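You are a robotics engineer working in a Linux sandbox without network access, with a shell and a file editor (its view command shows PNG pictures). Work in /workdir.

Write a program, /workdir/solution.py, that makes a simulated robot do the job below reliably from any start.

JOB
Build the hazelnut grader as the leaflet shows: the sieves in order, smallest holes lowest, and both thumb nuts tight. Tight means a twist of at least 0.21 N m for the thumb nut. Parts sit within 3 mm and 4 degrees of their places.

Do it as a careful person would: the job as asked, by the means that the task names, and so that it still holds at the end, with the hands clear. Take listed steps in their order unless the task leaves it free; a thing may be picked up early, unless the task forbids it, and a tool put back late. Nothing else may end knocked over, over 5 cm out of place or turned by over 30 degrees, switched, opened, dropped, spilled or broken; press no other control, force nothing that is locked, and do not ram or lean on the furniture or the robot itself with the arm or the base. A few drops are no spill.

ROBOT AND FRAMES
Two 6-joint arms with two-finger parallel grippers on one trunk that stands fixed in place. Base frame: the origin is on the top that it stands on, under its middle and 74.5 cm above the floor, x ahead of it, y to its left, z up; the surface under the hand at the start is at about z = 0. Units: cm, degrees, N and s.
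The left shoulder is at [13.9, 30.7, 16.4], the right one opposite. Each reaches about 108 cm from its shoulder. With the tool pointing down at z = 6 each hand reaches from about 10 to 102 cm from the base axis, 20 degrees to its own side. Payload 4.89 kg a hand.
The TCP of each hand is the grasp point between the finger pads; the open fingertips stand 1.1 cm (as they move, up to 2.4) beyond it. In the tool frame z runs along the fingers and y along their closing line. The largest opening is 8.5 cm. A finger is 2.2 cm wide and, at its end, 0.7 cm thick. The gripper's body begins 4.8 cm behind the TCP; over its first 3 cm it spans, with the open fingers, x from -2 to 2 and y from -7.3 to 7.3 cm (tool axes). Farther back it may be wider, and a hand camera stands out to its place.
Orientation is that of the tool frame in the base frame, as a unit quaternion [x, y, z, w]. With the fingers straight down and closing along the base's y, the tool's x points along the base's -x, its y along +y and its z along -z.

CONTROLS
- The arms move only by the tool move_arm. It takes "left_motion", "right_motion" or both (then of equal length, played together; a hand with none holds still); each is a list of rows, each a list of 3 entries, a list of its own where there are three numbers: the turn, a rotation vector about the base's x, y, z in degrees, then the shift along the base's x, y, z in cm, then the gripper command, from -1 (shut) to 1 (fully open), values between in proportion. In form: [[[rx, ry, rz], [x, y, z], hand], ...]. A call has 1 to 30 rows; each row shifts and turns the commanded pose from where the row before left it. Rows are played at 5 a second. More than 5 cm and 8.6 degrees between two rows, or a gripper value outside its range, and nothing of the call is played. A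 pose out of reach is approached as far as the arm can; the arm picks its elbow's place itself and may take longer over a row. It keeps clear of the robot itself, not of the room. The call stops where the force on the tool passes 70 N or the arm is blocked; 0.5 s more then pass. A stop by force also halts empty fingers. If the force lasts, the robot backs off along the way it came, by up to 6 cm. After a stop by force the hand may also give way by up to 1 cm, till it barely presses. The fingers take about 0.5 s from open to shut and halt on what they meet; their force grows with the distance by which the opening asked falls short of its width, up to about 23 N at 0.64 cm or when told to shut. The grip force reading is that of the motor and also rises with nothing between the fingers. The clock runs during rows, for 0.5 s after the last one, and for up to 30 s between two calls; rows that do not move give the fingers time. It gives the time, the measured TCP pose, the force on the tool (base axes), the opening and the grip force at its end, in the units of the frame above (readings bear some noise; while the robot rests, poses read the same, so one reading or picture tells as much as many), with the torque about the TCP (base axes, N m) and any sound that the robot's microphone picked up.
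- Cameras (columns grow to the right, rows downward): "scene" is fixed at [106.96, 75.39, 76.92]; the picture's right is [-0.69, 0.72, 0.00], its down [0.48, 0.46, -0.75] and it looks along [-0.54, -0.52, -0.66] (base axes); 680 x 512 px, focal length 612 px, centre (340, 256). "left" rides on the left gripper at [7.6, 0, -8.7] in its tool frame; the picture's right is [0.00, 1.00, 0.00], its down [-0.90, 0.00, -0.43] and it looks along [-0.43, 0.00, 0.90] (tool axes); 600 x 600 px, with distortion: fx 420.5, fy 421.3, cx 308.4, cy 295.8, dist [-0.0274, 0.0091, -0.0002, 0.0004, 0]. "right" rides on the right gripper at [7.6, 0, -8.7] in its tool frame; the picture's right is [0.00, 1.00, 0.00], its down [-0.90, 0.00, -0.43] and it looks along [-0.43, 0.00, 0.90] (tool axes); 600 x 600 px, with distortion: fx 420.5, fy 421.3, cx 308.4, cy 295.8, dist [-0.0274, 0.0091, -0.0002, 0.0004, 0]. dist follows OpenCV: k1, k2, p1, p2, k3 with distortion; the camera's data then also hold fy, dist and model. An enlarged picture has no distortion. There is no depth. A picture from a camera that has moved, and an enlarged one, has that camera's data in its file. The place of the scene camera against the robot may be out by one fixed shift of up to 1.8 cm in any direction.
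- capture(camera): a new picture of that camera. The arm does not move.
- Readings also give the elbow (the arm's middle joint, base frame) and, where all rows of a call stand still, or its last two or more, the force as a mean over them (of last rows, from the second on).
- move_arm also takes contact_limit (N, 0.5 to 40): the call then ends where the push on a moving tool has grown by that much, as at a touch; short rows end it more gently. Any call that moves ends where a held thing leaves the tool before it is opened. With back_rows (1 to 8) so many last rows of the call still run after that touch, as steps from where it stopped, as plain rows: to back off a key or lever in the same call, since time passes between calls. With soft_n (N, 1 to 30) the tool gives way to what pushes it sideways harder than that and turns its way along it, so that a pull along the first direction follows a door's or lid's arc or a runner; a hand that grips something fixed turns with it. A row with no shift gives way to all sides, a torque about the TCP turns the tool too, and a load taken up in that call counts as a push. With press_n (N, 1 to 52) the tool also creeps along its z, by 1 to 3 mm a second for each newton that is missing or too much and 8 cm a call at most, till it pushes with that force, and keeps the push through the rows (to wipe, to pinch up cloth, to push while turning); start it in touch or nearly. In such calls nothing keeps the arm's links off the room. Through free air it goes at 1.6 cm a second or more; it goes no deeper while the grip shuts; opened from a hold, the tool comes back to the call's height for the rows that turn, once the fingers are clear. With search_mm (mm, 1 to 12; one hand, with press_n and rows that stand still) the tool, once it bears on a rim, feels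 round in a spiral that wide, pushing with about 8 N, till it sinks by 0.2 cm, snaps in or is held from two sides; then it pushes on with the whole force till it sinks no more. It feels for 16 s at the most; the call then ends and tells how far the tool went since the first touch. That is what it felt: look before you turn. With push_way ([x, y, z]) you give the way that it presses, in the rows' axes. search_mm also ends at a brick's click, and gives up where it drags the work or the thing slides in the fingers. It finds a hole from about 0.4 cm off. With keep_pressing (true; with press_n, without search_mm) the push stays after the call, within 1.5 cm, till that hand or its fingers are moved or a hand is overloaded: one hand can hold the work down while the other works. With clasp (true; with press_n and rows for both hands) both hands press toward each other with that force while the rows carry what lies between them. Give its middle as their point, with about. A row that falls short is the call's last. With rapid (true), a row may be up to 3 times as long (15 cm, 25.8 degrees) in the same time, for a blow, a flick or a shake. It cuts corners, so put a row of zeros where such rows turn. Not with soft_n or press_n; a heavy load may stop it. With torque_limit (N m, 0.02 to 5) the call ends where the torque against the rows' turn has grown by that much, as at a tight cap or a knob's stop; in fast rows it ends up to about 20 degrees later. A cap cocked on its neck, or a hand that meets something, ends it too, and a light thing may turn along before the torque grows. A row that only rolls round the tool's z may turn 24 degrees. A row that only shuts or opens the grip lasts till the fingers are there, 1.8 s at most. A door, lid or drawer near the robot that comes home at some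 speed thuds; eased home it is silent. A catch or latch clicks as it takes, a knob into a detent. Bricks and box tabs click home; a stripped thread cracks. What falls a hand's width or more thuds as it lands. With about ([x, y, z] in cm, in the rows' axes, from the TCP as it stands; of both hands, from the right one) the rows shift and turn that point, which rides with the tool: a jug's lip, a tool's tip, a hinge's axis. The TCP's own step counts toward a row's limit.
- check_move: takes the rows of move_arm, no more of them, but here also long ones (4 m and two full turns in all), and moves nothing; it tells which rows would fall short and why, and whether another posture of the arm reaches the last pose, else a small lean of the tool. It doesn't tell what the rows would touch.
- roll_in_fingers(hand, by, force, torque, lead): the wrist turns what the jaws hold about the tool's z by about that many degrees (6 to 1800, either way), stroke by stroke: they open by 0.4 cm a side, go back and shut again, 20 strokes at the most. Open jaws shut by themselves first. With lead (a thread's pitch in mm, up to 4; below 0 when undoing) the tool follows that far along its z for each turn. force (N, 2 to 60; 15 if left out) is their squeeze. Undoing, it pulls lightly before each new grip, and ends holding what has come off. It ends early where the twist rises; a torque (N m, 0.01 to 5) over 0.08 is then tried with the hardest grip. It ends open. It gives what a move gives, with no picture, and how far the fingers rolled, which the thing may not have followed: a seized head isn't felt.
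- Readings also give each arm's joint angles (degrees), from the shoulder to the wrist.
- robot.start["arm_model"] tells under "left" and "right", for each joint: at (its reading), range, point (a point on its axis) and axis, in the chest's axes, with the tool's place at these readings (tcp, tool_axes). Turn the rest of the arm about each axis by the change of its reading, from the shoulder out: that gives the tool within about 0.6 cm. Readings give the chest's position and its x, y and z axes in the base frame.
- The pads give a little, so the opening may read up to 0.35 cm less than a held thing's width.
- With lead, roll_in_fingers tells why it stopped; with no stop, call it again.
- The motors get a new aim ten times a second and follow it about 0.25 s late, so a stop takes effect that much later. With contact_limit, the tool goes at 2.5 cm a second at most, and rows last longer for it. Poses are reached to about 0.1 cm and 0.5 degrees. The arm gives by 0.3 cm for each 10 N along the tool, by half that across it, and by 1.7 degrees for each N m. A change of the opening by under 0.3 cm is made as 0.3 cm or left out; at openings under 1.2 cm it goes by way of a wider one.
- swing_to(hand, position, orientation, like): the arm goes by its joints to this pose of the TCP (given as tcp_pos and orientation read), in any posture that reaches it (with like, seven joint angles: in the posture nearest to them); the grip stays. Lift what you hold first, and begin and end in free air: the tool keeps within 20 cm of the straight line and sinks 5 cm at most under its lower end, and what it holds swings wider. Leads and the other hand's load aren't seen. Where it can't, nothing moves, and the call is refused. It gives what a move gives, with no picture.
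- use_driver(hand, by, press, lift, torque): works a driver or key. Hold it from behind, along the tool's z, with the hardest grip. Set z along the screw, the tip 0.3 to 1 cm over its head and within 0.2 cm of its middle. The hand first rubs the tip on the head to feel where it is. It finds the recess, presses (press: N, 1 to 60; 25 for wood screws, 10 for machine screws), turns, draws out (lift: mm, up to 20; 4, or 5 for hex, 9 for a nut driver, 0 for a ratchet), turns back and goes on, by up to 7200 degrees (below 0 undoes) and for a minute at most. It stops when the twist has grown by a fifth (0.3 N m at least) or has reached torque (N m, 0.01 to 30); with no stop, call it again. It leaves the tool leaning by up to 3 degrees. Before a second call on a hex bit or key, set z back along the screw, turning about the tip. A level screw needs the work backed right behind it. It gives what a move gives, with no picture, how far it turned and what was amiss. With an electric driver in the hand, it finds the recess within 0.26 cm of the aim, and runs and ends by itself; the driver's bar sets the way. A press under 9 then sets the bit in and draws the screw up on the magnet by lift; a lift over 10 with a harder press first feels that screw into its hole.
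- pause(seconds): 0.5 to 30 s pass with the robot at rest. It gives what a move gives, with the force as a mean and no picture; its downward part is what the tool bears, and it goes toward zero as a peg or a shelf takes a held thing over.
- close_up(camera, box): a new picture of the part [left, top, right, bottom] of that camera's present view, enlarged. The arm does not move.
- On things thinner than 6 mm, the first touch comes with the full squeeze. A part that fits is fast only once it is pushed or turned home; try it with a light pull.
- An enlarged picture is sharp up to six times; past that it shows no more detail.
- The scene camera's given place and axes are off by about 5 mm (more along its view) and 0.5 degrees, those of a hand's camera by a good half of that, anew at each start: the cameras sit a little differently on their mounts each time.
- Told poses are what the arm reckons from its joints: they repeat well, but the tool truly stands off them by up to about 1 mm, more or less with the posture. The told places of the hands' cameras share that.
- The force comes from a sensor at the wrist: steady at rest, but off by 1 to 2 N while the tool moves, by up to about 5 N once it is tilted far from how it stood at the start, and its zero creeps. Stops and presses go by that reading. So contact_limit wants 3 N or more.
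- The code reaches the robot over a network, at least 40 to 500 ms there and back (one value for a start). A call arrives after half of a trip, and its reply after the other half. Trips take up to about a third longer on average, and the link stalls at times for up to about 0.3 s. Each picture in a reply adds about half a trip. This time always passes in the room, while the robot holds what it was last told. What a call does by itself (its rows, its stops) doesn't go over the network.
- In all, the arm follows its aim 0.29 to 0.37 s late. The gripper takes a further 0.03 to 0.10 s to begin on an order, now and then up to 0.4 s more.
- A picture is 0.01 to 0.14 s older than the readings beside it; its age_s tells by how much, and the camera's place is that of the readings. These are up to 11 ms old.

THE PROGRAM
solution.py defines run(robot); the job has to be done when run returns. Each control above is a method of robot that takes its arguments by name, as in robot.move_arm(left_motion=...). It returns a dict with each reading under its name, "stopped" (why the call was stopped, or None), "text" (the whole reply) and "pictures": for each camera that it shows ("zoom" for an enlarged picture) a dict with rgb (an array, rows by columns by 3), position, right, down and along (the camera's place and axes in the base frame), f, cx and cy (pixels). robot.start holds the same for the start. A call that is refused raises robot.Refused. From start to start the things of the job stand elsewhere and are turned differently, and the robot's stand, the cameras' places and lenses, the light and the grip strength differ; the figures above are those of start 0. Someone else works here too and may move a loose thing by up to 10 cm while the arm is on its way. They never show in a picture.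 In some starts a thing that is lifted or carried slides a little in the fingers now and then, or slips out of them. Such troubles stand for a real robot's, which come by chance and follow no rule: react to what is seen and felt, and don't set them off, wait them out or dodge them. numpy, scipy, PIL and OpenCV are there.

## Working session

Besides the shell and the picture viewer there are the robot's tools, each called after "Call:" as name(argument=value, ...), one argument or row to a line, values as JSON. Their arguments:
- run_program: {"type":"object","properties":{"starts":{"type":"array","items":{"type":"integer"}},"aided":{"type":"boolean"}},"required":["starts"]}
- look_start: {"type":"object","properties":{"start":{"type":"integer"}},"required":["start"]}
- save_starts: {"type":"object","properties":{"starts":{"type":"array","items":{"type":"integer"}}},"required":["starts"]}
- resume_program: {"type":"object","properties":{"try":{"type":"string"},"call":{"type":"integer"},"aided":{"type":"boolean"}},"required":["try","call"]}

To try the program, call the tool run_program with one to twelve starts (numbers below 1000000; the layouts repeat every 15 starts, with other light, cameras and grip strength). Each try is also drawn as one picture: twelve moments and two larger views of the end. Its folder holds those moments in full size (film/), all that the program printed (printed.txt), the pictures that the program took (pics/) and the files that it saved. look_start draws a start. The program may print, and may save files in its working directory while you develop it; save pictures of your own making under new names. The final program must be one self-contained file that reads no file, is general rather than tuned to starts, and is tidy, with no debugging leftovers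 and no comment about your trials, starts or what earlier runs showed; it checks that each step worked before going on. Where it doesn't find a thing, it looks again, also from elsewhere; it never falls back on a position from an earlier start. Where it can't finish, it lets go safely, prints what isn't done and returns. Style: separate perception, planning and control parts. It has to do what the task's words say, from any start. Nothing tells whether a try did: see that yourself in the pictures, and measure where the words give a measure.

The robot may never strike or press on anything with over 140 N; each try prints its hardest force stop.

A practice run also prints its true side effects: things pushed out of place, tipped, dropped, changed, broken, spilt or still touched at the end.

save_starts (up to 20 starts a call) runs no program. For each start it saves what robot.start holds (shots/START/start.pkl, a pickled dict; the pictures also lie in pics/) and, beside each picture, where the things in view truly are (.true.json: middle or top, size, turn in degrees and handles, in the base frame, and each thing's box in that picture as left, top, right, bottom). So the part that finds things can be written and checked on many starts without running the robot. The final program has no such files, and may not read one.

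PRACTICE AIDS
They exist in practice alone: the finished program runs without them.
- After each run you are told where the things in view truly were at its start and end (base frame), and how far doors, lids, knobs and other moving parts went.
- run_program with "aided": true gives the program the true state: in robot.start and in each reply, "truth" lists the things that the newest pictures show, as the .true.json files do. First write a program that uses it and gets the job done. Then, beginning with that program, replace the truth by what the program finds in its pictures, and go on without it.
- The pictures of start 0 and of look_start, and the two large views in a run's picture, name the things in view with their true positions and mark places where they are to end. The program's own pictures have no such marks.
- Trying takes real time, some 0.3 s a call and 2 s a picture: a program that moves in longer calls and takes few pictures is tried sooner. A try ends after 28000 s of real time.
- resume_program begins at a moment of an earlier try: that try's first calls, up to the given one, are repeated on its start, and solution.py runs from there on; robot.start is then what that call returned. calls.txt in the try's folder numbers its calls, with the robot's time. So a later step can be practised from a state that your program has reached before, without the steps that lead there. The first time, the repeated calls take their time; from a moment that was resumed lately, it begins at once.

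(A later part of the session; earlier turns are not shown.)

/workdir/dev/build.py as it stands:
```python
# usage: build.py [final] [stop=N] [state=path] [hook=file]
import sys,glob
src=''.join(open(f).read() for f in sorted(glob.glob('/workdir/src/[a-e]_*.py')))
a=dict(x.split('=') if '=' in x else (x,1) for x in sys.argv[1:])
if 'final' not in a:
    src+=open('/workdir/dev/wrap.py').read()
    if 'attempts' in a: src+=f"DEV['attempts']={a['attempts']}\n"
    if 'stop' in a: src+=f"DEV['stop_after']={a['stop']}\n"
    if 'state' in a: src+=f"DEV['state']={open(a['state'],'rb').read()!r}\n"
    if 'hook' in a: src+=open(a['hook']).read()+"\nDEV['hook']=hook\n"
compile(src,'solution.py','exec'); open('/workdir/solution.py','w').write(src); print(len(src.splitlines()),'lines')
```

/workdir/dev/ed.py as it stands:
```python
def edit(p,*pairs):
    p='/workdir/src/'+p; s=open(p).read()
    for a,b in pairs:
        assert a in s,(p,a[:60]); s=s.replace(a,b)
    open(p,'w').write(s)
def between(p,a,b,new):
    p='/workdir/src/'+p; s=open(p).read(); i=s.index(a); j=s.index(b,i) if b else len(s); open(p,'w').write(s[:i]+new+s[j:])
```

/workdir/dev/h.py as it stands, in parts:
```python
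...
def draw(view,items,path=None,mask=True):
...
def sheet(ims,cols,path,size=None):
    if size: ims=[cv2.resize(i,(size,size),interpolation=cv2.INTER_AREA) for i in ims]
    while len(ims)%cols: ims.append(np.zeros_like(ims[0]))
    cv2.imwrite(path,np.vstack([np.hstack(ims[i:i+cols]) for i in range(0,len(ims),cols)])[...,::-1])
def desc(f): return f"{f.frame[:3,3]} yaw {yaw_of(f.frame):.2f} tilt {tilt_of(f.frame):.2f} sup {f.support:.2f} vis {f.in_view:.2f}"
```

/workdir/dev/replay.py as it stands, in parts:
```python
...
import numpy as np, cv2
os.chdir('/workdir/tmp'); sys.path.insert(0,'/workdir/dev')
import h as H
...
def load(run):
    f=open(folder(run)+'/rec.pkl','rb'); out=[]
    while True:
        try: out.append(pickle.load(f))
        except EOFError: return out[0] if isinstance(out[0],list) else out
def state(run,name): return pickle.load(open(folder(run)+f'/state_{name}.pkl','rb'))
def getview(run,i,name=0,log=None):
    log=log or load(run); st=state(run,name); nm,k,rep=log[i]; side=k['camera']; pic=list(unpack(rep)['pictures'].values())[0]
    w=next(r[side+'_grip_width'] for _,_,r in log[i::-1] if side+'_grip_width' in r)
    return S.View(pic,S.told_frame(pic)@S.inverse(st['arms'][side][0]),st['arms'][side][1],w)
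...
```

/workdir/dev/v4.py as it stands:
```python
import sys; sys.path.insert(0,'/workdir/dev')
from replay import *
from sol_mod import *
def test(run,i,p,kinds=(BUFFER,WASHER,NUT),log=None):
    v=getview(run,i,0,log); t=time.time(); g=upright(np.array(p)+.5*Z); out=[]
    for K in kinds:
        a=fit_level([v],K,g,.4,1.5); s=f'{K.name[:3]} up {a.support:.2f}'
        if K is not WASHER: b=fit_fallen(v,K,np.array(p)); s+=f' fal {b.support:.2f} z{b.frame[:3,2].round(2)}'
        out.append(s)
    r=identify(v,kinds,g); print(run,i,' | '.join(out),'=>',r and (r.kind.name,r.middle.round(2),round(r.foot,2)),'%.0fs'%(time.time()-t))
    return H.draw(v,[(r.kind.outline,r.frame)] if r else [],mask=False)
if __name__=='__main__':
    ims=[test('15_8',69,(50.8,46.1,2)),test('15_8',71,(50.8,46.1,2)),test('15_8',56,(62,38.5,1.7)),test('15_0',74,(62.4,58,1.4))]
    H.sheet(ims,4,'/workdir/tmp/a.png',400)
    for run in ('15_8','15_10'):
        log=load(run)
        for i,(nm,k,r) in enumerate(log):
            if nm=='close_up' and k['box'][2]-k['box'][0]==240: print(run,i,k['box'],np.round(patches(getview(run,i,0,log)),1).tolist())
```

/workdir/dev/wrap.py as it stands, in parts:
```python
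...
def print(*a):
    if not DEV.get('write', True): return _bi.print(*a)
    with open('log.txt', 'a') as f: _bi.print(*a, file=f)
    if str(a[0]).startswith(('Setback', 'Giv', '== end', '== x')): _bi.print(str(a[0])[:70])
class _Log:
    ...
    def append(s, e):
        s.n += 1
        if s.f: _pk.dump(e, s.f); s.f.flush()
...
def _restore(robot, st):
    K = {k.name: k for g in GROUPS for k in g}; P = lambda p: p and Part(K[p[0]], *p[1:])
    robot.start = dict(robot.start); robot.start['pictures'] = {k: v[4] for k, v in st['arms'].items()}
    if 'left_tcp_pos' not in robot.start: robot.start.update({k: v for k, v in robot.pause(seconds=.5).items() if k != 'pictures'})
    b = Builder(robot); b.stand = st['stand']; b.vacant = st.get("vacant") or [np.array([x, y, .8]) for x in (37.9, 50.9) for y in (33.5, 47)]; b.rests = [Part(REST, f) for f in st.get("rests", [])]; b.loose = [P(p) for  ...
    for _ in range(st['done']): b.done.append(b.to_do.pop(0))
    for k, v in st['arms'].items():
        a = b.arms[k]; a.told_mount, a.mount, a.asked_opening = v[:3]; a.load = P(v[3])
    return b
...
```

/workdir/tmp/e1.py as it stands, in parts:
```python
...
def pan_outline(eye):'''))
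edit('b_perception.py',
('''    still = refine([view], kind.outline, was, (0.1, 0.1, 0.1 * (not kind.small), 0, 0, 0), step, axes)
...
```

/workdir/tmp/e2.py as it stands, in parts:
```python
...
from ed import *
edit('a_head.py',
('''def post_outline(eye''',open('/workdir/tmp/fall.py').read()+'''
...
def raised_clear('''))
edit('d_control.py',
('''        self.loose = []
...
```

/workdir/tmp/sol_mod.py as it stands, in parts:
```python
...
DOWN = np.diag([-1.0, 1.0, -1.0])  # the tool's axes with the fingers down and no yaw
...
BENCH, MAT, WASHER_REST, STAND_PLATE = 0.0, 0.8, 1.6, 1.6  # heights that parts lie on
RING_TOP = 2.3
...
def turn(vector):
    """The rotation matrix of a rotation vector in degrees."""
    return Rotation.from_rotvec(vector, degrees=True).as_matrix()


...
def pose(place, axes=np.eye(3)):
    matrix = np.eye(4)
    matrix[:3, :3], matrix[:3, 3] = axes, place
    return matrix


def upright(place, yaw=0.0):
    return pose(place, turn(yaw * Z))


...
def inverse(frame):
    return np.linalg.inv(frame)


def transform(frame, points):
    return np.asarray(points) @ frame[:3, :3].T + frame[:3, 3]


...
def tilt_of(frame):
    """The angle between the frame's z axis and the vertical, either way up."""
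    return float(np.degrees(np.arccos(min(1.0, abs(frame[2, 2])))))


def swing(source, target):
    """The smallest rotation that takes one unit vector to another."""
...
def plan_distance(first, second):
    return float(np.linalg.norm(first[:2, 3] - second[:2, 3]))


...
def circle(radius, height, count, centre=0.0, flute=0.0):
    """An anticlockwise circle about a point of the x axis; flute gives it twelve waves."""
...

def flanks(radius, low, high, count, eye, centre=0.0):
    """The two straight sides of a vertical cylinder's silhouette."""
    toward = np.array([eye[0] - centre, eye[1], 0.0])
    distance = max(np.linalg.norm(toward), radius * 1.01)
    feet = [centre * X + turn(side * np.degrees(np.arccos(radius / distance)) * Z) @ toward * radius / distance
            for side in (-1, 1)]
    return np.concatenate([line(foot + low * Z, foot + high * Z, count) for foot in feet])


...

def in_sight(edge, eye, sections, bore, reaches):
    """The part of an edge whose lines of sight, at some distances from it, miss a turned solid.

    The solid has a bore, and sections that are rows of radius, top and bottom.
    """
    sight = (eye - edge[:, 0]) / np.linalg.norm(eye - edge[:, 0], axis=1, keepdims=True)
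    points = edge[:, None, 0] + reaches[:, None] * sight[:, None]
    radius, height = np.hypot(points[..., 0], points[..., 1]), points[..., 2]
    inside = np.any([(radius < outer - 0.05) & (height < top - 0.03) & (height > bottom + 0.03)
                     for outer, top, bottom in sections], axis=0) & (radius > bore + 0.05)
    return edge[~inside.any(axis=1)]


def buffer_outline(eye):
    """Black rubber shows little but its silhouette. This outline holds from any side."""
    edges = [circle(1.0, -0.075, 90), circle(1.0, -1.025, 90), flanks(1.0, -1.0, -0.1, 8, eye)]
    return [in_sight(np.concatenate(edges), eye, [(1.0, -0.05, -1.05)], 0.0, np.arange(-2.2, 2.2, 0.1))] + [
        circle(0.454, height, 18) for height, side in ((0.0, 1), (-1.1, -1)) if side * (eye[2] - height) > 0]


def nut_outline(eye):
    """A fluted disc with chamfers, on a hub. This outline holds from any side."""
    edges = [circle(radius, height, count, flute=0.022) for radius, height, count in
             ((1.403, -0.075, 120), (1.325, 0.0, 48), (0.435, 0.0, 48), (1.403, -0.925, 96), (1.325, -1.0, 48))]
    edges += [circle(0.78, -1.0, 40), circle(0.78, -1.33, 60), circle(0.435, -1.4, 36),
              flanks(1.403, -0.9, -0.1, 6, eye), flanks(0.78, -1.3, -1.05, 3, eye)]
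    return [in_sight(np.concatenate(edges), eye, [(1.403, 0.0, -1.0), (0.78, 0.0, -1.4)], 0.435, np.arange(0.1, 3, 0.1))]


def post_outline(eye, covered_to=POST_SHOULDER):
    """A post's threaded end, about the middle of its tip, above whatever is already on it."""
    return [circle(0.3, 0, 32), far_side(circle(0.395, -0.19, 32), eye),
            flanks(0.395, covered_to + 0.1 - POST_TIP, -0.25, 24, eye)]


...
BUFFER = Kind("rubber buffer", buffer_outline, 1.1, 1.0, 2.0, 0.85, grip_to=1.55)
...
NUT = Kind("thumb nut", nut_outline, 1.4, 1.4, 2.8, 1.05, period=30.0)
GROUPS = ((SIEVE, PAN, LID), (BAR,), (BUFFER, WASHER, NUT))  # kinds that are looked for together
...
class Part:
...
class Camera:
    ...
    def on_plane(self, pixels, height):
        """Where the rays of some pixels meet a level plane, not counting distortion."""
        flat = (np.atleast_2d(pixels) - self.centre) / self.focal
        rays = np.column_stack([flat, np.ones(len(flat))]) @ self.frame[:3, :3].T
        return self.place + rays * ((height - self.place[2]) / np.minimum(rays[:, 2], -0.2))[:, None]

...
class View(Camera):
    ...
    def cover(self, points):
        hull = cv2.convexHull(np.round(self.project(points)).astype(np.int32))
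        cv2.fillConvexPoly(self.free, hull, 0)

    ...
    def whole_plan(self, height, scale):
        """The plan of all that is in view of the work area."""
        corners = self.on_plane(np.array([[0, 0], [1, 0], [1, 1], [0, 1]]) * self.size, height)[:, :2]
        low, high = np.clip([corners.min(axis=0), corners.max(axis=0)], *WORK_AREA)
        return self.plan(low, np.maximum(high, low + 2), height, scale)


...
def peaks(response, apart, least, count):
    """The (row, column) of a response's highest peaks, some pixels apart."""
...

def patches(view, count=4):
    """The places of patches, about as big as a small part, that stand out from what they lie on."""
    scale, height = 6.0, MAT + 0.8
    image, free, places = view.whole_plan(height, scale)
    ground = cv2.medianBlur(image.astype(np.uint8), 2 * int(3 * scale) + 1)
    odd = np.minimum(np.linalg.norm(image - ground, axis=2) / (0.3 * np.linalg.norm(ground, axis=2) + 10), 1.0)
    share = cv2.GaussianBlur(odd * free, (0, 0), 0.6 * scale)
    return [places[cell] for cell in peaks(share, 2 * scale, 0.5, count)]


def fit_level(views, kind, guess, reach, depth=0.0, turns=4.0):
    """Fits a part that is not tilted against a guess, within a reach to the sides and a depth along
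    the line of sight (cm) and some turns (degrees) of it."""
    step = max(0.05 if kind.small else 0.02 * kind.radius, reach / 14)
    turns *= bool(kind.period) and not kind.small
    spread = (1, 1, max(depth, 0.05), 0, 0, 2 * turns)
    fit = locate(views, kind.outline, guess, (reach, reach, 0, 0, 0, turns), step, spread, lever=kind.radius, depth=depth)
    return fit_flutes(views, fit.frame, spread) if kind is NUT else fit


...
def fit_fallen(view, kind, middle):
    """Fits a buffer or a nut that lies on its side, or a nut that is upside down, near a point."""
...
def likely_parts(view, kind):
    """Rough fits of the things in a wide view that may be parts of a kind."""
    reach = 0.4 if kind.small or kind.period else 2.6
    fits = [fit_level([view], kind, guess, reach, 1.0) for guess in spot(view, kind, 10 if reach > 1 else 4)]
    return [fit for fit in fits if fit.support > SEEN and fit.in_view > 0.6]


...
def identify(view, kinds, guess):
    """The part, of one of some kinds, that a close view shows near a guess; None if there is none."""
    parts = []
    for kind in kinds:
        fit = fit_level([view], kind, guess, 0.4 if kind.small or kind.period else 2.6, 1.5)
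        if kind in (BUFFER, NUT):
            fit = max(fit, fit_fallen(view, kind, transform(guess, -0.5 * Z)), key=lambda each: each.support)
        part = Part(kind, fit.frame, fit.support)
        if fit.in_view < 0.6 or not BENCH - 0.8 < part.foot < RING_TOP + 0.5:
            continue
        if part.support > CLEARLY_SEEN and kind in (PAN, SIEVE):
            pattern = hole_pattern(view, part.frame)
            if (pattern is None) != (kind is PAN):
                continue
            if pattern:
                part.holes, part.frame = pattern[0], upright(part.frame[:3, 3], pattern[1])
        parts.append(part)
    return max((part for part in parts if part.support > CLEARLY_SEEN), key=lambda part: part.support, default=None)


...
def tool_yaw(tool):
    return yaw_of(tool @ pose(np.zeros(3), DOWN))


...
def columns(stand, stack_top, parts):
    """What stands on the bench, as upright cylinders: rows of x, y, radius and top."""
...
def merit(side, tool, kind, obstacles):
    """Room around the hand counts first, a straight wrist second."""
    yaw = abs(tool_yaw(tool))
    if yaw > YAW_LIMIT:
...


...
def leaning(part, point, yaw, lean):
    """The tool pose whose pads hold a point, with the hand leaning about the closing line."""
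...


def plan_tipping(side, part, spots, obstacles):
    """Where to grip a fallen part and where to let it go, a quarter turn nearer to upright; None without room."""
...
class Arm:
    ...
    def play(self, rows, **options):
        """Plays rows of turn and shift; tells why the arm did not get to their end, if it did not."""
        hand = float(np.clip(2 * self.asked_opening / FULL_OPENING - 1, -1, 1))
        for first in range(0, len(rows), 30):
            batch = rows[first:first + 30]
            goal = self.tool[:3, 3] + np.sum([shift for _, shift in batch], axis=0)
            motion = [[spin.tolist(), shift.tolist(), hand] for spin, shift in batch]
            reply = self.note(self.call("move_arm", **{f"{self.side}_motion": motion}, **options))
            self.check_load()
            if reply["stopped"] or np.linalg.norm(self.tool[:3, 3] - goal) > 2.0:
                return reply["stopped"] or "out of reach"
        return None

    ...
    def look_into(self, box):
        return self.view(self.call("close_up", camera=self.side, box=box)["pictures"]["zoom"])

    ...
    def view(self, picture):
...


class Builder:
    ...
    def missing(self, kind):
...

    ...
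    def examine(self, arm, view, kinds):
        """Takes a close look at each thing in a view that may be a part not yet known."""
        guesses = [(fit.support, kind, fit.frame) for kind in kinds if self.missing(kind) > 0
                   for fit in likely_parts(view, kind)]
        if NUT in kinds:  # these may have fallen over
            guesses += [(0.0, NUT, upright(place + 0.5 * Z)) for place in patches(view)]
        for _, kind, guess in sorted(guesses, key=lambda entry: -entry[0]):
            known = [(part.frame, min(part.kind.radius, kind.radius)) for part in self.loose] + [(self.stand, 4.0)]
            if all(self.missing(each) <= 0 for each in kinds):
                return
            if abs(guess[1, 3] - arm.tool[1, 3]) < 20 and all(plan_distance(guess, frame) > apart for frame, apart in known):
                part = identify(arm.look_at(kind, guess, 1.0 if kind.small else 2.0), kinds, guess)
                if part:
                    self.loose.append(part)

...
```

```bash
cd /workdir; python - <<'E'
import sys; sys.path.insert(0,'/workdir/dev')
from replay import *
from sol_mod import *
l=load('16_1')
st=state('16_1','x')
K={k.name:k for g in GROUPS for k in g}
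obs=columns(st['stand'],21.9,[Part(K[p[0]],p[1]) for p in st['loose']])
low=[i for i,e in enumerate(l) if e[0]=='close_up' and i>60 and l[i-1][0]=='move_arm' and l[i-1][2].get('left_tcp_pos')[2]<12]
ims=[]
for i in low:
  v=getview('16_1',i,11,l); print(i,v.tool[:3,3])
  p=identify(v,[BUFFER],upright(v.tool[:3,3]-6.5*Z)); ims.append(H.draw(v,[(BUFFER.outline,p.frame)] if p else []))
  if not p: continue
  print(p.middle,p.frame[:3,2],p.support, plan_tipping('left',p,st['vacant'],obs) is None)
  for b in (0,180):
    t=leaning(p,p.middle,np.degrees(np.arctan2(p.frame[1,2],p.frame[0,2]))+b,0); print(tool_yaw(t),merit('left',t,BUFFER,obs))
  q=p
for s in st['vacant']:
    print(s,[round(merit('left',leaning(q,s+.6*Z,y,50),BUFFER,obs),2) for y in (-90,0,90)])
for i in range(62,92): 
    b=l[i][1].get('box'); 
    if b and b[2]-b[0]==240: v=getview('16_1',i,11,l); print(i,np.round(patches(v),1)[:,:2].tolist()); ims.append(H.draw(v,[]))
H.sheet(ims,5,'/workdir/tmp/a.png',300)
E
```

```text
Traceback (most recent call last):
  File "<stdin>", line 19, in <module>
NameError: name 'q' is not defined
```

View /workdir/tmp/a.png

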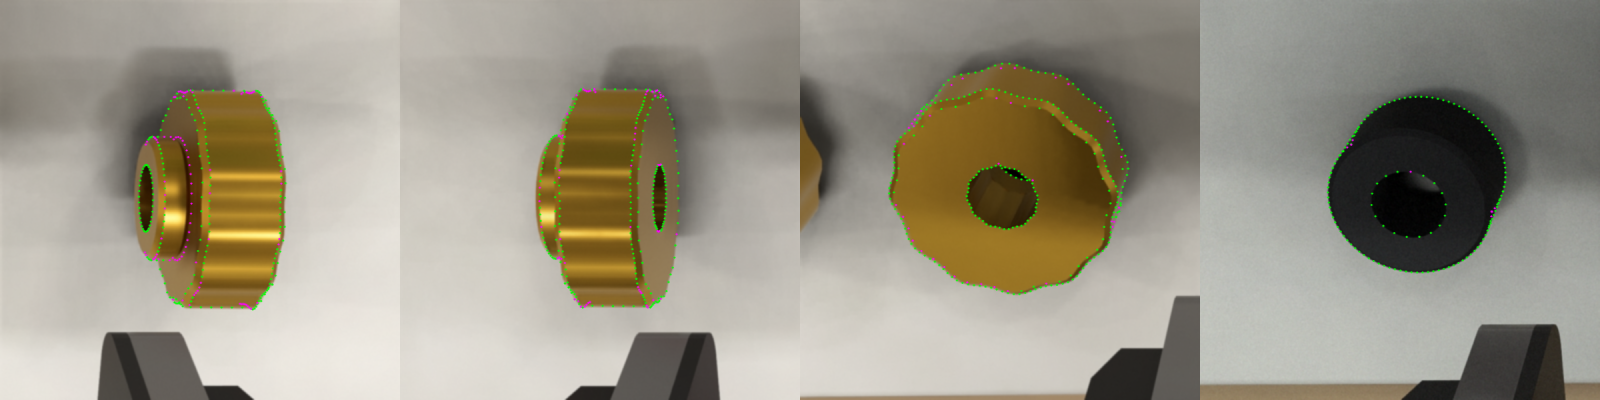

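```bash
cd /workdir; python dev/replay.py 16_1 58 125 | grep -v close_ | cut -c1-100; python dev/replay.py 16_1 108 119 | grep close_;  python - <<'E'
import sys; sys.path.insert(0,'/workdir/dev')
from replay import *
from sol_mod import *
l=load('16_1'); ims=[]
for i in range(62,120): 
    b=l[i][1].get('box'); 
    if b and (b[2]-b[0]==240 and i<88 or i>108): v=getview('16_1',i,11,l); print(i,np.round(patches(v),1)[:,:2].tolist() if patches(v) else []); ims.append(H.draw(v,[]))
H.sheet(ims,5,'/workdir/tmp/a.png',300)
E
```

```text
58 capture l 
59 pause r 783.5 [41.98, -30.05, 38.0] yaw 0.0 tilt 0.1 w 2.21 F [-0.7, 1.4, 0.9] T [-0.2, -0.1, 0.0
60 move_ l 785.2 [44.08, 45.97, 38.04] yaw 0.1 tilt 0.1 w 8.51 F [0.7, 0.8, -0.7] T [-0.12, 0.08, 0.
61 move_ l 786.8 [44.08, 45.97, 38.04] yaw 0.1 tilt 0.1 w 8.51 F [0.7, 0.8, -0.6] T [-0.13, 0.09, 0.
86 move_ r 849.5 [41.98, -30.06, 37.99] yaw 0.0 tilt 0.1 w 8.51 F [-0.7, 0.8, 1.0] T [-0.12, -0.1, 0
87 move_ r 851.7 [44.01, -15.97, 37.97] yaw 0.0 tilt 0.1 w 8.51 F [-0.2, 0.5, 0.9] T [-0.06, -0.05, 
110 move_ l 904.5 [43.9, 14.96, 38.1] yaw 0.1 tilt 0.1 w 8.51 F [0.6, 0.8, -0.2] T [-0.15, 0.07, -0.
113 move_ l 910.8 [42.07, 55.97, 38.0] yaw 0.1 tilt 0.1 w 8.51 F [0.5, -0.3, 0.2] T [0.01, 0.05, 0.0
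114 move_ r 912.6 [44.01, -15.99, 37.96] yaw 0.0 tilt 0.1 w 3.84 F [-0.2, 0.5, 0.6] T [-0.08, -0.04,
115 move_ r 916.0 [52.22, 5.89, 21.39] yaw 0.0 tilt 0.1 w 3.84 F [-0.1, 0.9, 0.8] T [-0.15, -0.02, 0
117 move_ r 919.1 [52.18, 5.87, 32.99] yaw -0.1 tilt 0.1 w 3.84 F [0.1, 0.5, 0.2] T [-0.09, 0.03, 0.
118 move_ r 922.7 [42.03, -30.0, 38.03] yaw 0.0 tilt 0.1 w 3.84 F [-0.3, 0.8, 0.5] T [-0.13, -0.05, 
119 move_ l 926.1 [43.9, 14.99, 37.95] yaw 0.1 tilt 0.1 w 8.51 F [0.9, 0.9, -0.2] T [-0.15, 0.11, 0.
120 capture l 
121 move_ l 930.0 [47.94, 18.7, 33.08] yaw 0.1 tilt 0.1 w 8.51 F [-0.4, -0.3, -0.3] T [0.01, -0.07, 
123 move_ l 932.3 [47.93, 27.61, 32.98] yaw 0.1 tilt 0.1 w 8.51 F [-0.1, 0.4, -0.3] T [-0.1, -0.04, 
125 move_ l 936.5 [43.96, 46.03, 37.98] yaw 0.1 tilt 0.1 w 8.51 F [0.4, 0.5, -0.2] T [-0.09, 0.02, 0
108 close_up r [130, 0, 250, 120]
109 close_up r [360, 0, 600, 240]
111 close_up l [0, 170, 240, 410]
112 close_up l [171, 189, 291, 309]
116 close_up r [250, 153, 370, 273]
62 [[61.7, 31.7], [63.9, 29.3], [45.1, 14.5], [50.2, 14.2]]
65 [[61.8, 38.6], [64.3, 31.7], [61.8, 32.2], [50.4, 46.1]]
71 [[74.5, 64.0], [64.4, 60.5], [44.2, 60.5], [44.2, 52.1]]
76 [[50.3, 12.6], [49.6, 16.3], [44.8, 14.3], [48.5, 17.9]]
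77 [[50.4, 46.2], [28.5, 55.0], [29.5, 35.3], [32.5, 55.5]]
83 [[28.8, 60.2], [50.0, 77.7], [28.3, 66.1], [32.8, 60.6]]
109 [[49.8, 14.9], [44.0, 13.3], [47.8, 14.4], [39.3, 12.3]]
111 [[55.8, 0.1], [57.1, 1.6], [59.1, 1.2], [43.4, 4.7]]
112 [[53.7, 10.6], [52.4, 0.9], [53.9, 8.6], [50.4, 1.1]]
116 [[49.4, 3.2], [49.3, 8.7], [50.6, 7.2], [51.4, 2.9]]
```

View /workdir/tmp/a.png

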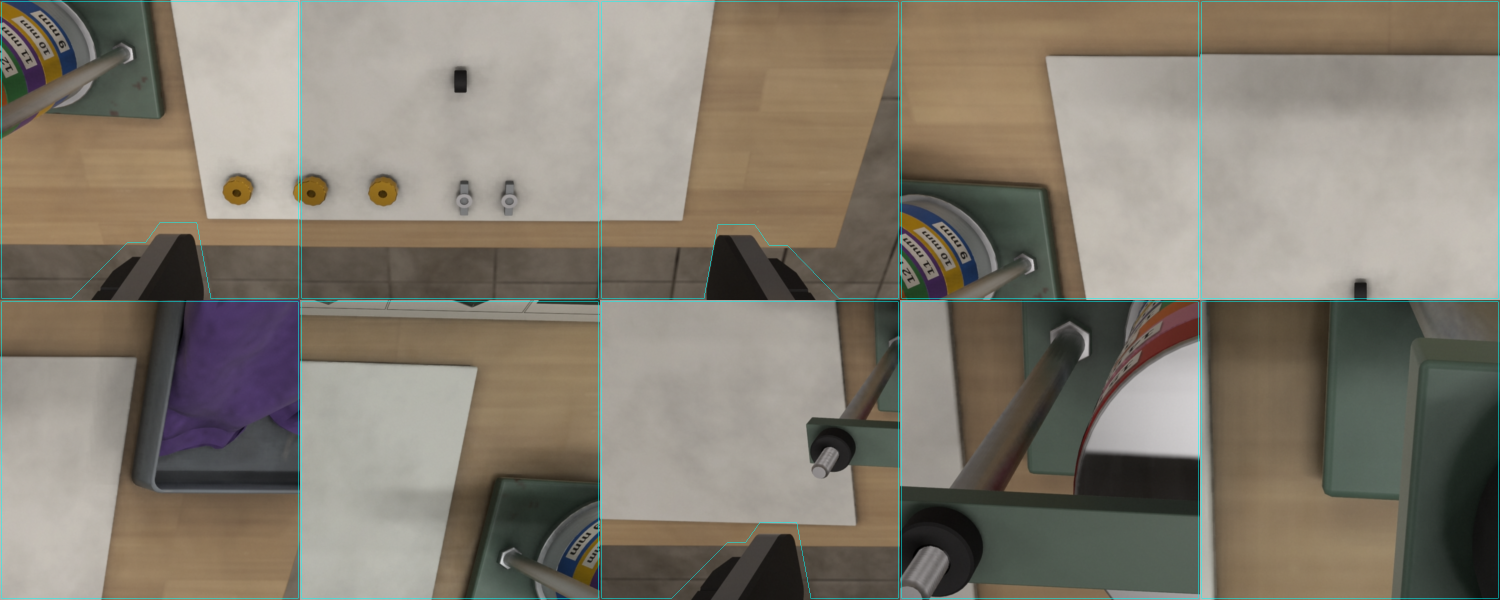

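```bash
cd /workdir; python - <<'E'
import sys; sys.path.insert(0,'/workdir/dev')
from replay import *
from sol_mod import *
l=load('16_1'); ims=[]
for i in (70,78,112,116):
    v=getview('16_1',i,11,l); g=v.on_plane([[300,300]],1.6)[0]
    f=fit_fallen(v,BUFFER,g); print(i,g,H.desc(f),f.frame[:3,2],Part(BUFFER,f.frame).foot)
    ims.append(H.draw(v,[(BUFFER.outline,f.frame)]))
H.sheet(ims,4,'/workdir/tmp/a.png',450)
E
```

```text
70 [50.363 46.058  1.6  ] [50.157 46.666  1.691] yaw 88.19 tilt 88.49 sup 0.36 vis 1.00 [-0.063  0.998  0.026] 0.6633808983271345
78 [50.25  46.058  1.6  ] [50.145 46.663  1.669] yaw 88.49 tilt 88.58 sup 0.35 vis 1.00 [-0.068  0.997  0.025] 0.6421796942474696
112 [52.174  6.29   1.6  ] [52.315  6.357  1.599] yaw 64.35 tilt 89.89 sup 0.57 vis 1.00 [0.529 0.848 0.002] 0.5978379876562145
116 [52.033  5.906  1.6  ] [51.433  6.222  1.6  ] yaw -94.16 tilt 89.64 sup 0.57 vis 1.00 [ 0.05   0.999 -0.006] 0.6014810370599111
```

View /workdir/tmp/a.png

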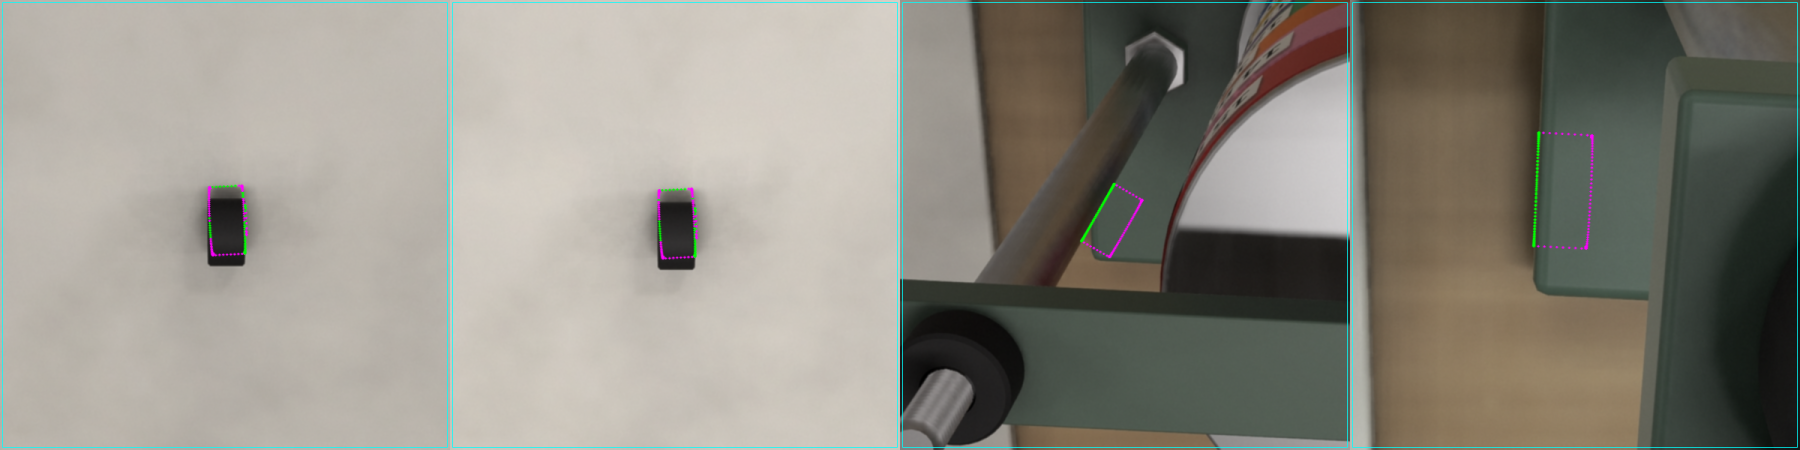

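```bash
cd /workdir; cat > tmp/p.py <<'E'
import sys; sys.path.insert(0,'/workdir/dev')
from ed import *
between('a_head.py','def in_sight(','def post_outline(','''def buffer_outline(eye):
    """Black rubber shows little but its silhouette. This outline holds from any side."""
    rims = [circle(radius, height, 60) for radius, height in ((0.925, 0.0), (1.0, -0.075), (1.0, -1.025), (0.925, -1.1))]
    bores = [circle(0.454, height, 18) for height, side in ((0.0, 1), (-1.1, -1))
             if side * (eye[2] - height) > 0.3 * np.linalg.norm(eye)]
    return [silhouette(np.concatenate(rims)[:, 0], eye, 110)] + bores


def nut_outline(eye):
    """A fluted disc with chamfers, on a hub. This outline holds from any side."""
    edges = [circle(radius, height, count, flute=0.022) for radius, height, count in
             ((1.403, -0.075, 120), (1.325, 0.0, 48), (0.435, 0.0, 48), (1.403, -0.925, 96), (1.325, -1.0, 48))]
    edges += [circle(0.78, -1.0, 40), circle(0.78, -1.33, 60), circle(0.435, -1.4, 36),
              flanks(1.403, -0.9, -0.1, 12, eye), flanks(0.78, -1.3, -1.05, 4, eye)]
    return [seen_round(np.concatenate(edges), eye, [(1.403, 0.0, -1.0), (0.78, 0.0, -1.4)], 0.435)]


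''')
edit('a_head.py',('''def flanks(''','''def seen_round(edge, eye, sections, bore):
    """The part of an edge that a bored solid leaves in view; its sections are rows of radius, top and bottom."""
    sight = (eye - edge[:, 0]) / np.linalg.norm(eye - edge[:, 0], axis=1, keepdims=True)
    points = edge[:, None, 0] + np.arange(0.1, 3, 0.1)[:, None] * sight[:, None]
    radius, height = np.hypot(points[..., 0], points[..., 1]), points[..., 2]
    inside = np.any([(radius < outer - 0.05) & (height < top - 0.03) & (height > bottom + 0.03)
                     for outer, top, bottom in sections], axis=0) & (radius > bore + 0.05)
    return edge[~inside.any(axis=1)]


def silhouette(points, eye, count):
    """The edge round a convex body, in even steps as an eye sees it."""
    local = (points - eye) @ swing(Z, eye / np.linalg.norm(eye))
    flat = local[:, :2] / local[:, 2:]
    loop = cv2.convexHull(flat.astype(np.float32), returnPoints=False)[:, 0]
    loop = np.append(loop, loop[0])
    lengths = np.append(0, np.cumsum(np.linalg.norm(np.diff(flat[loop], axis=0), axis=1)))
    stops = np.column_stack([np.interp(np.linspace(0, lengths[-1], count + 1), lengths, each) for each in points[loop].T])
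    steps = np.diff(stops, axis=0)
    return np.stack([stops[:-1] + steps / 2, steps / np.linalg.norm(steps, axis=1, keepdims=True)], axis=1)


def flanks('''))
between('b_perception.py','def patches(','def fit_level','''def patches(view, count=6):
    """The places of black or brassy patches, as big as a small part, on a lighter ground."""
    scale = 8.0
    image, free, places = view.whole_plan(MAT + 0.8, scale)
    blue = image[..., 2] * free
    ground = cv2.morphologyEx(blue, cv2.MORPH_CLOSE, cv2.getStructuringElement(cv2.MORPH_ELLIPSE, (33, 33)))
    share = cv2.GaussianBlur((free & (blue < 0.42 * ground - 5)).astype(np.float32), (0, 0), 0.5 * scale)
    return [places[cell] for cell in peaks(share, 2.2 * scale, 0.55, count)]


''')
edit('b_perception.py',('''        fit = fit_level([view], kind, guess, 0.4 if kind.small or kind.period else 2.6, 1.5)
        if kind in (BUFFER, NUT):
            fit = max(fit, fit_fallen(view, kind, transform(guess, -0.5 * Z)), key=lambda each: each.support)
''','''        fits = [fit_level([view], kind, guess, 0.5 if kind.small or kind.period else 2.6, 1.5)]
        if kind in (BUFFER, NUT):
            fits += [fit_fallen(view, kind, place) for place in patches(view) if plan_distance(upright(place), guess) < 1.5]
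        fit = max(fits, key=lambda each: each.support)
'''))
edit('d_control.py',('''        guesses = [(fit.support, kind, fit.frame) for kind in kinds if self.missing(kind) > 0
''','''        for x, y, radius, top in columns(self.stand, self.stack_top, []):
            view.cover(np.concatenate([circle(radius, height, 16) for height in (STAND_PLATE, max(top, RING_TOP))])[:, 0] + [x, y, 0])
        guesses = [(fit.support, kind, fit.frame) for kind in kinds if self.missing(kind) > 0
'''))
E
python tmp/p.py; python - <<'E'
import sys; sys.path.insert(0,'/workdir/dev')
from replay import *
from v4 import test
from sol_mod import *
l=load('16_1'); ims=[]; st=state('16_1',11)
for i in (70,78,112,116):
    v=getview('16_1',i,11,l); g=v.on_plane([[300,300]],1.6)[0]
    t=time.time(); p=identify(v,GROUPS[2],upright(g+.5*Z)); print(i,p and (p.kind.name,p.middle,p.frame[:3,2],p.support,p.foot),time.time()-t)
    ims.append(H.draw(v,[(p.kind.outline,p.frame)] if p else []))
H.sheet(ims,4,'/workdir/tmp/a.png',450)
for i in list(range(62,112))+list(range(300,418)):
    b=l[i][1].get('box')
    if b and b[2]-b[0]==240:
        v=getview('16_1',i,11,l)
        for x,y,radius,top in columns(st['stand'],21.9,[]): v.cover(np.concatenate([circle(radius, h, 16) for h in (1.6, top)])[:, 0] + [x, y, 0])
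        p=patches(v)
        if p: print(i,v.tool[:2,3].round(),np.round(p,1)[:,:2].tolist())
E
```

```text
70 ('rubber buffer', array([50.6  , 46.141,  1.533]), array([-0.007,  1.   ,  0.002]), 1.0, 0.5335672070404953) 3.257699489593506
78 ('rubber buffer', array([50.589, 46.141,  1.569]), array([-0.007,  1.   ,  0.002]), 1.0, 0.5687897753382309) 3.049978733062744
112 None 0.5744345188140869
116 None 0.5970773696899414
62 [44. 46.] [[61.9, 31.5]]
65 [44. 46.] [[61.9, 38.6], [61.8, 31.8], [50.6, 46.1]]
77 [44. 46.] [[50.4, 46.1]]
312 [44. 15.] [[61.9, 38.6], [50.5, 46.2], [62.5, 31.1]]
326 [44. 15.] [[50.2, 46.0]]
336 [44. 46.] [[61.9, 31.5]]
339 [44. 46.] [[62.0, 38.4], [61.9, 31.8], [50.6, 46.0]]
352 [44. 46.] [[50.3, 46.0]]
397 [44. 15.] [[61.9, 38.6], [50.5, 46.2], [62.5, 31.1]]
412 [44. 15.] [[50.3, 46.2]]
```

View /workdir/tmp/a.png

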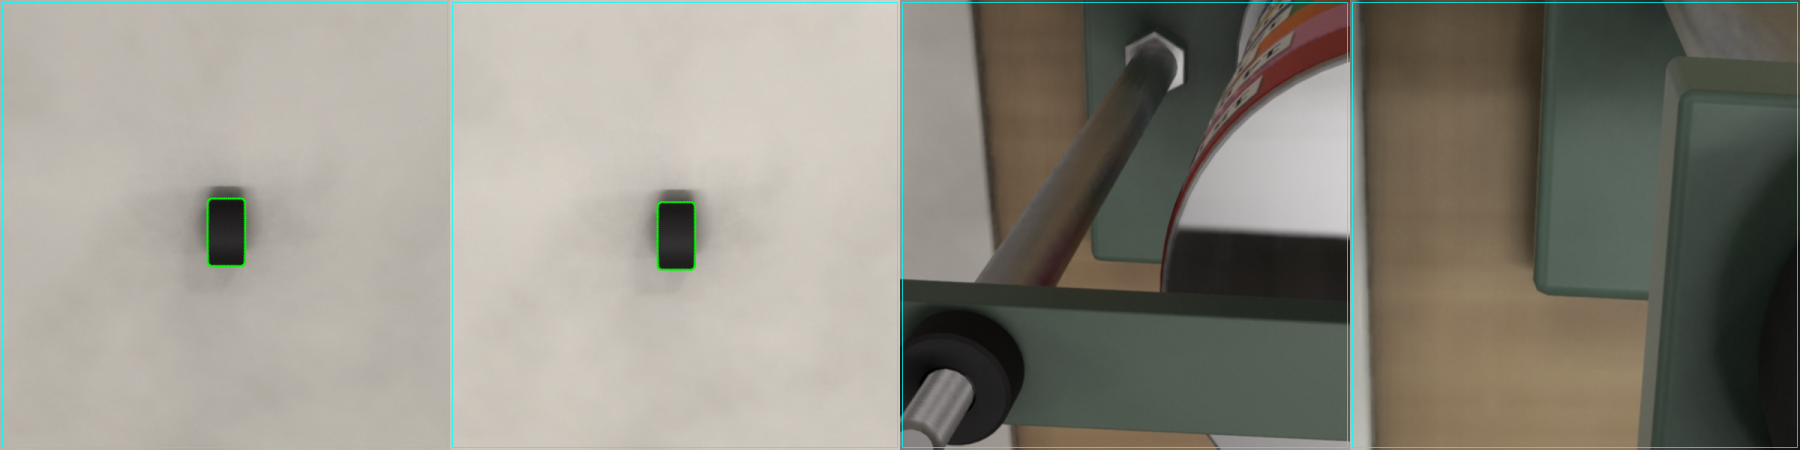

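```bash
cd /workdir; python dev/v3.py 15_0 14_17 | grep BUFFER; python - <<'E'
import sys; sys.path.insert(0,'/workdir/dev')
from replay import *
from sol_mod import *
l=load('16_1'); st=state('16_1','x')
for i in (4,5,6,7,8,9,10,11):
    v=getview('16_1',i,11,l); t=time.time()
    if l[i][1]['box'][2]-l[i][1]['box'][0]==240: print(i,[(K.name,f.frame[:2,3].round(1).tolist(),round(f.support,2)) for K in GROUPS[2] for f in likely_parts(v,K)],round(time.time()-t,1))
K={k.name:k for g in GROUPS for k in g}
obs=columns(st['stand'],21.9,[Part(K[p[0]],p[1]) for p in st['loose']])
for kind in (BUFFER,NUT):
  for ax in [turn(y*Z)@turn(90*Y) for y in (0,90,170,250)]+[DOWN]:
    p=Part(kind,pose((50.6,46.6,1.8),ax)); r=plan_tipping('left',p,st['vacant'],obs)
    print([(np.round(t[:3, 3], 1).tolist(), round(tool_yaw(t)), round(tilt_of(t))) for t in r], (r[1]@inverse(r[0])@p.frame)[:3,2].round(2))
E
python dev/build.py attempts=3 state=tmp/state_308.pkl hook=dev/k3.py
```

```text
15_0 74 BUFFER pair [62.38 58.1   1.82] d [-0.01  0.01  0.02] tilt 0.0 0.0 sup 0.79 0.76
15_0 81 BUFFER held [-0.02  0.01  1.54] d [ 0.05  0.   -0.09] tilt 0.0 1.2 sup 0.89 0.90
15_0 88 BUFFER held [-0.02  0.01  1.54] d [ 0.06  0.   -0.09] tilt 0.0 0.7 sup 0.78 0.86
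15_0 143 BUFFER pair [56.37 58.11  1.82] d [-0.    0.    0.01] tilt 0.0 0.0 sup 0.79 0.76
14_17 281 BUFFER pair [62.39 58.07  1.89] d [-0.  0.  0.] tilt 0.0 0.0 sup 0.99 0.99
14_17 288 BUFFER held [0.01 0.07 1.65] d [ 0.02  0.   -0.02] tilt 0.8 0.7 sup 0.84 0.83
14_17 329 BUFFER pair [62.27 58.19  1.9 ] d [-0.  0.  0.] tilt 0.0 0.0 sup 0.73 0.72
14_17 336 BUFFER held [-0.02  0.07  1.54] d [0. 0. 0.] tilt 0.0 0.0 sup 0.81 0.84
6 [('rubber buffer', [62.5, 58.1], 0.98), ('rubber buffer', [56.5, 58.1], 0.96), ('washer', [63.0, 46.5], 0.91), ('washer', [63.0, 51.0], 0.93), ('washer', [62.2, 38.4], 0.37), ('thumb nut', [61.9, 38.5], 0.8), ('thumb nut', [62.0, 31.5], 0.78)] 2.0
[([50.1, 46.6, 3.7], 0, 0), ([50.9, 48.1, 3.0], 90, 50)] [ 0.    0.64 -0.77]
[([50.6, 46.1, 3.7], -90, 0), ([50.9, 48.1, 3.0], 90, 50)] [-0.   -0.64  0.77]
[([51.1, 46.5, 3.7], -10, 0), ([50.9, 48.1, 3.0], 90, 50)] [ 0.   -0.64  0.77]
[([50.8, 47.1, 3.7], 70, 0), ([50.9, 48.1, 3.0], 90, 50)] [-0.   -0.64  0.77]
[([49.9, 46.6, 4.5], 0, 35), ([50.9, 48.1, 3.0], 90, 50)] [-0.   -1.   -0.09]
[([50.1, 46.6, 3.6], 0, 0), ([50.3, 47.0, 3.2], 0, 35)] [0.82 0.   0.57]
[([50.6, 46.1, 3.6], -90, 0), ([50.9, 48.1, 3.0], 90, 50)] [-0.   -0.64  0.77]
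[([51.1, 46.5, 3.6], -10, 0), ([50.9, 48.1, 3.0], 90, 50)] [ 0.   -0.64  0.77]
[([50.8, 47.1, 3.6], 70, 0), ([50.9, 48.1, 3.0], 90, 50)] [-0.   -0.64  0.77]
[([50.0, 46.6, 4.5], 0, 35), ([50.9, 48.1, 3.0], 90, 50)] [-0.   -1.   -0.09]
1682 lines
```

Call:
resume_program(
  try="008_start1",
  call=308,
  aided=true,
)

```text
start 1: the program ran to its end; ended at 956 s after 190 calls; force stops 0; side effects: gr buffer0 on the floor; picture: runs/017_start1/film.png
truly, at the start (base frame, cm): sieve stand middle [47.5, 15.4, 13.0], turned 87.0 degrees; catch pan middle [60.5, -4.2, 2.3], turned 89.0 degrees; sieve middle [38.5, -3.7, 2.3], turned 89.0 degrees; sieve middle [50.9, 33.5, 2.3], turned 90.0 degrees; sieve middle [59.9, -26.2, 2.3], turned 89.0 degrees; sieve middle [37.9, 47.0, 2.3], turned 90.0 degrees; sieve middle [37.9, -25.7, 2.3], turned 89.0 degrees; sieve middle [49.2, -15.0, 2.3], turned 89.0 degrees; sieve middle [50.9, 47.0, 2.3], turned 90.0 degrees; sieve lid middle [37.9, 33.5, 2.2], turned 90.0 degrees; clamp bar middle [42.9, 58.0, 1.3], turned -180.0 degrees; rubber buffer middle [56.4, 58.0, 1.4], turned 90.0 degrees; washer middle [62.9, 46.5, 1.7], turned 90.0 degrees; rubber buffer middle [62.4, 58.0, 1.4], turned 90.0 degrees; washer middle [62.9, 51.0, 1.7], turned 90.0 degrees; thumb nut middle [61.9, 31.5, 1.5], turned 90.0 degrees
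truly, at the end (base frame, cm): sieve stand middle [47.5, 15.4, 13.0], turned 87.0 degrees; catch pan middle [47.5, 15.4, 3.1], turned 160.0 degrees; sieve middle [47.4, 15.4, 5.3], turned 87.0 degrees; sieve middle [47.5, 15.4, 7.5], turned 87.0 degrees; sieve middle [47.5, 15.4, 9.7], turned 87.0 degrees; sieve middle [47.5, 15.4, 11.9], turned 87.0 degrees; sieve middle [47.4, 15.3, 14.1], turned 95.0 degrees; sieve middle [47.4, 15.4, 16.3], turned 82.0 degrees; sieve middle [47.4, 15.4, 18.5], turned 88.0 degrees; sieve lid middle [47.4, 15.4, 20.6], turned 102.0 degrees; clamp bar middle [47.5, 15.3, 22.6], turned -93.0 degrees; rubber buffer middle [16.0, -38.2, -73.6], turned 33.0 degrees; washer middle [62.9, 46.5, 1.7], turned 90.0 degrees; rubber buffer middle [47.1, 7.7, 23.6], turned 81.0 degrees; washer middle [62.9, 51.0, 1.7], turned 90.0 degrees; thumb nut middle [61.9, 31.5, 1.5], turned 90.0 degrees
Setback: the rubber buffer is not in its place.
== x call 190 t 929.1
```

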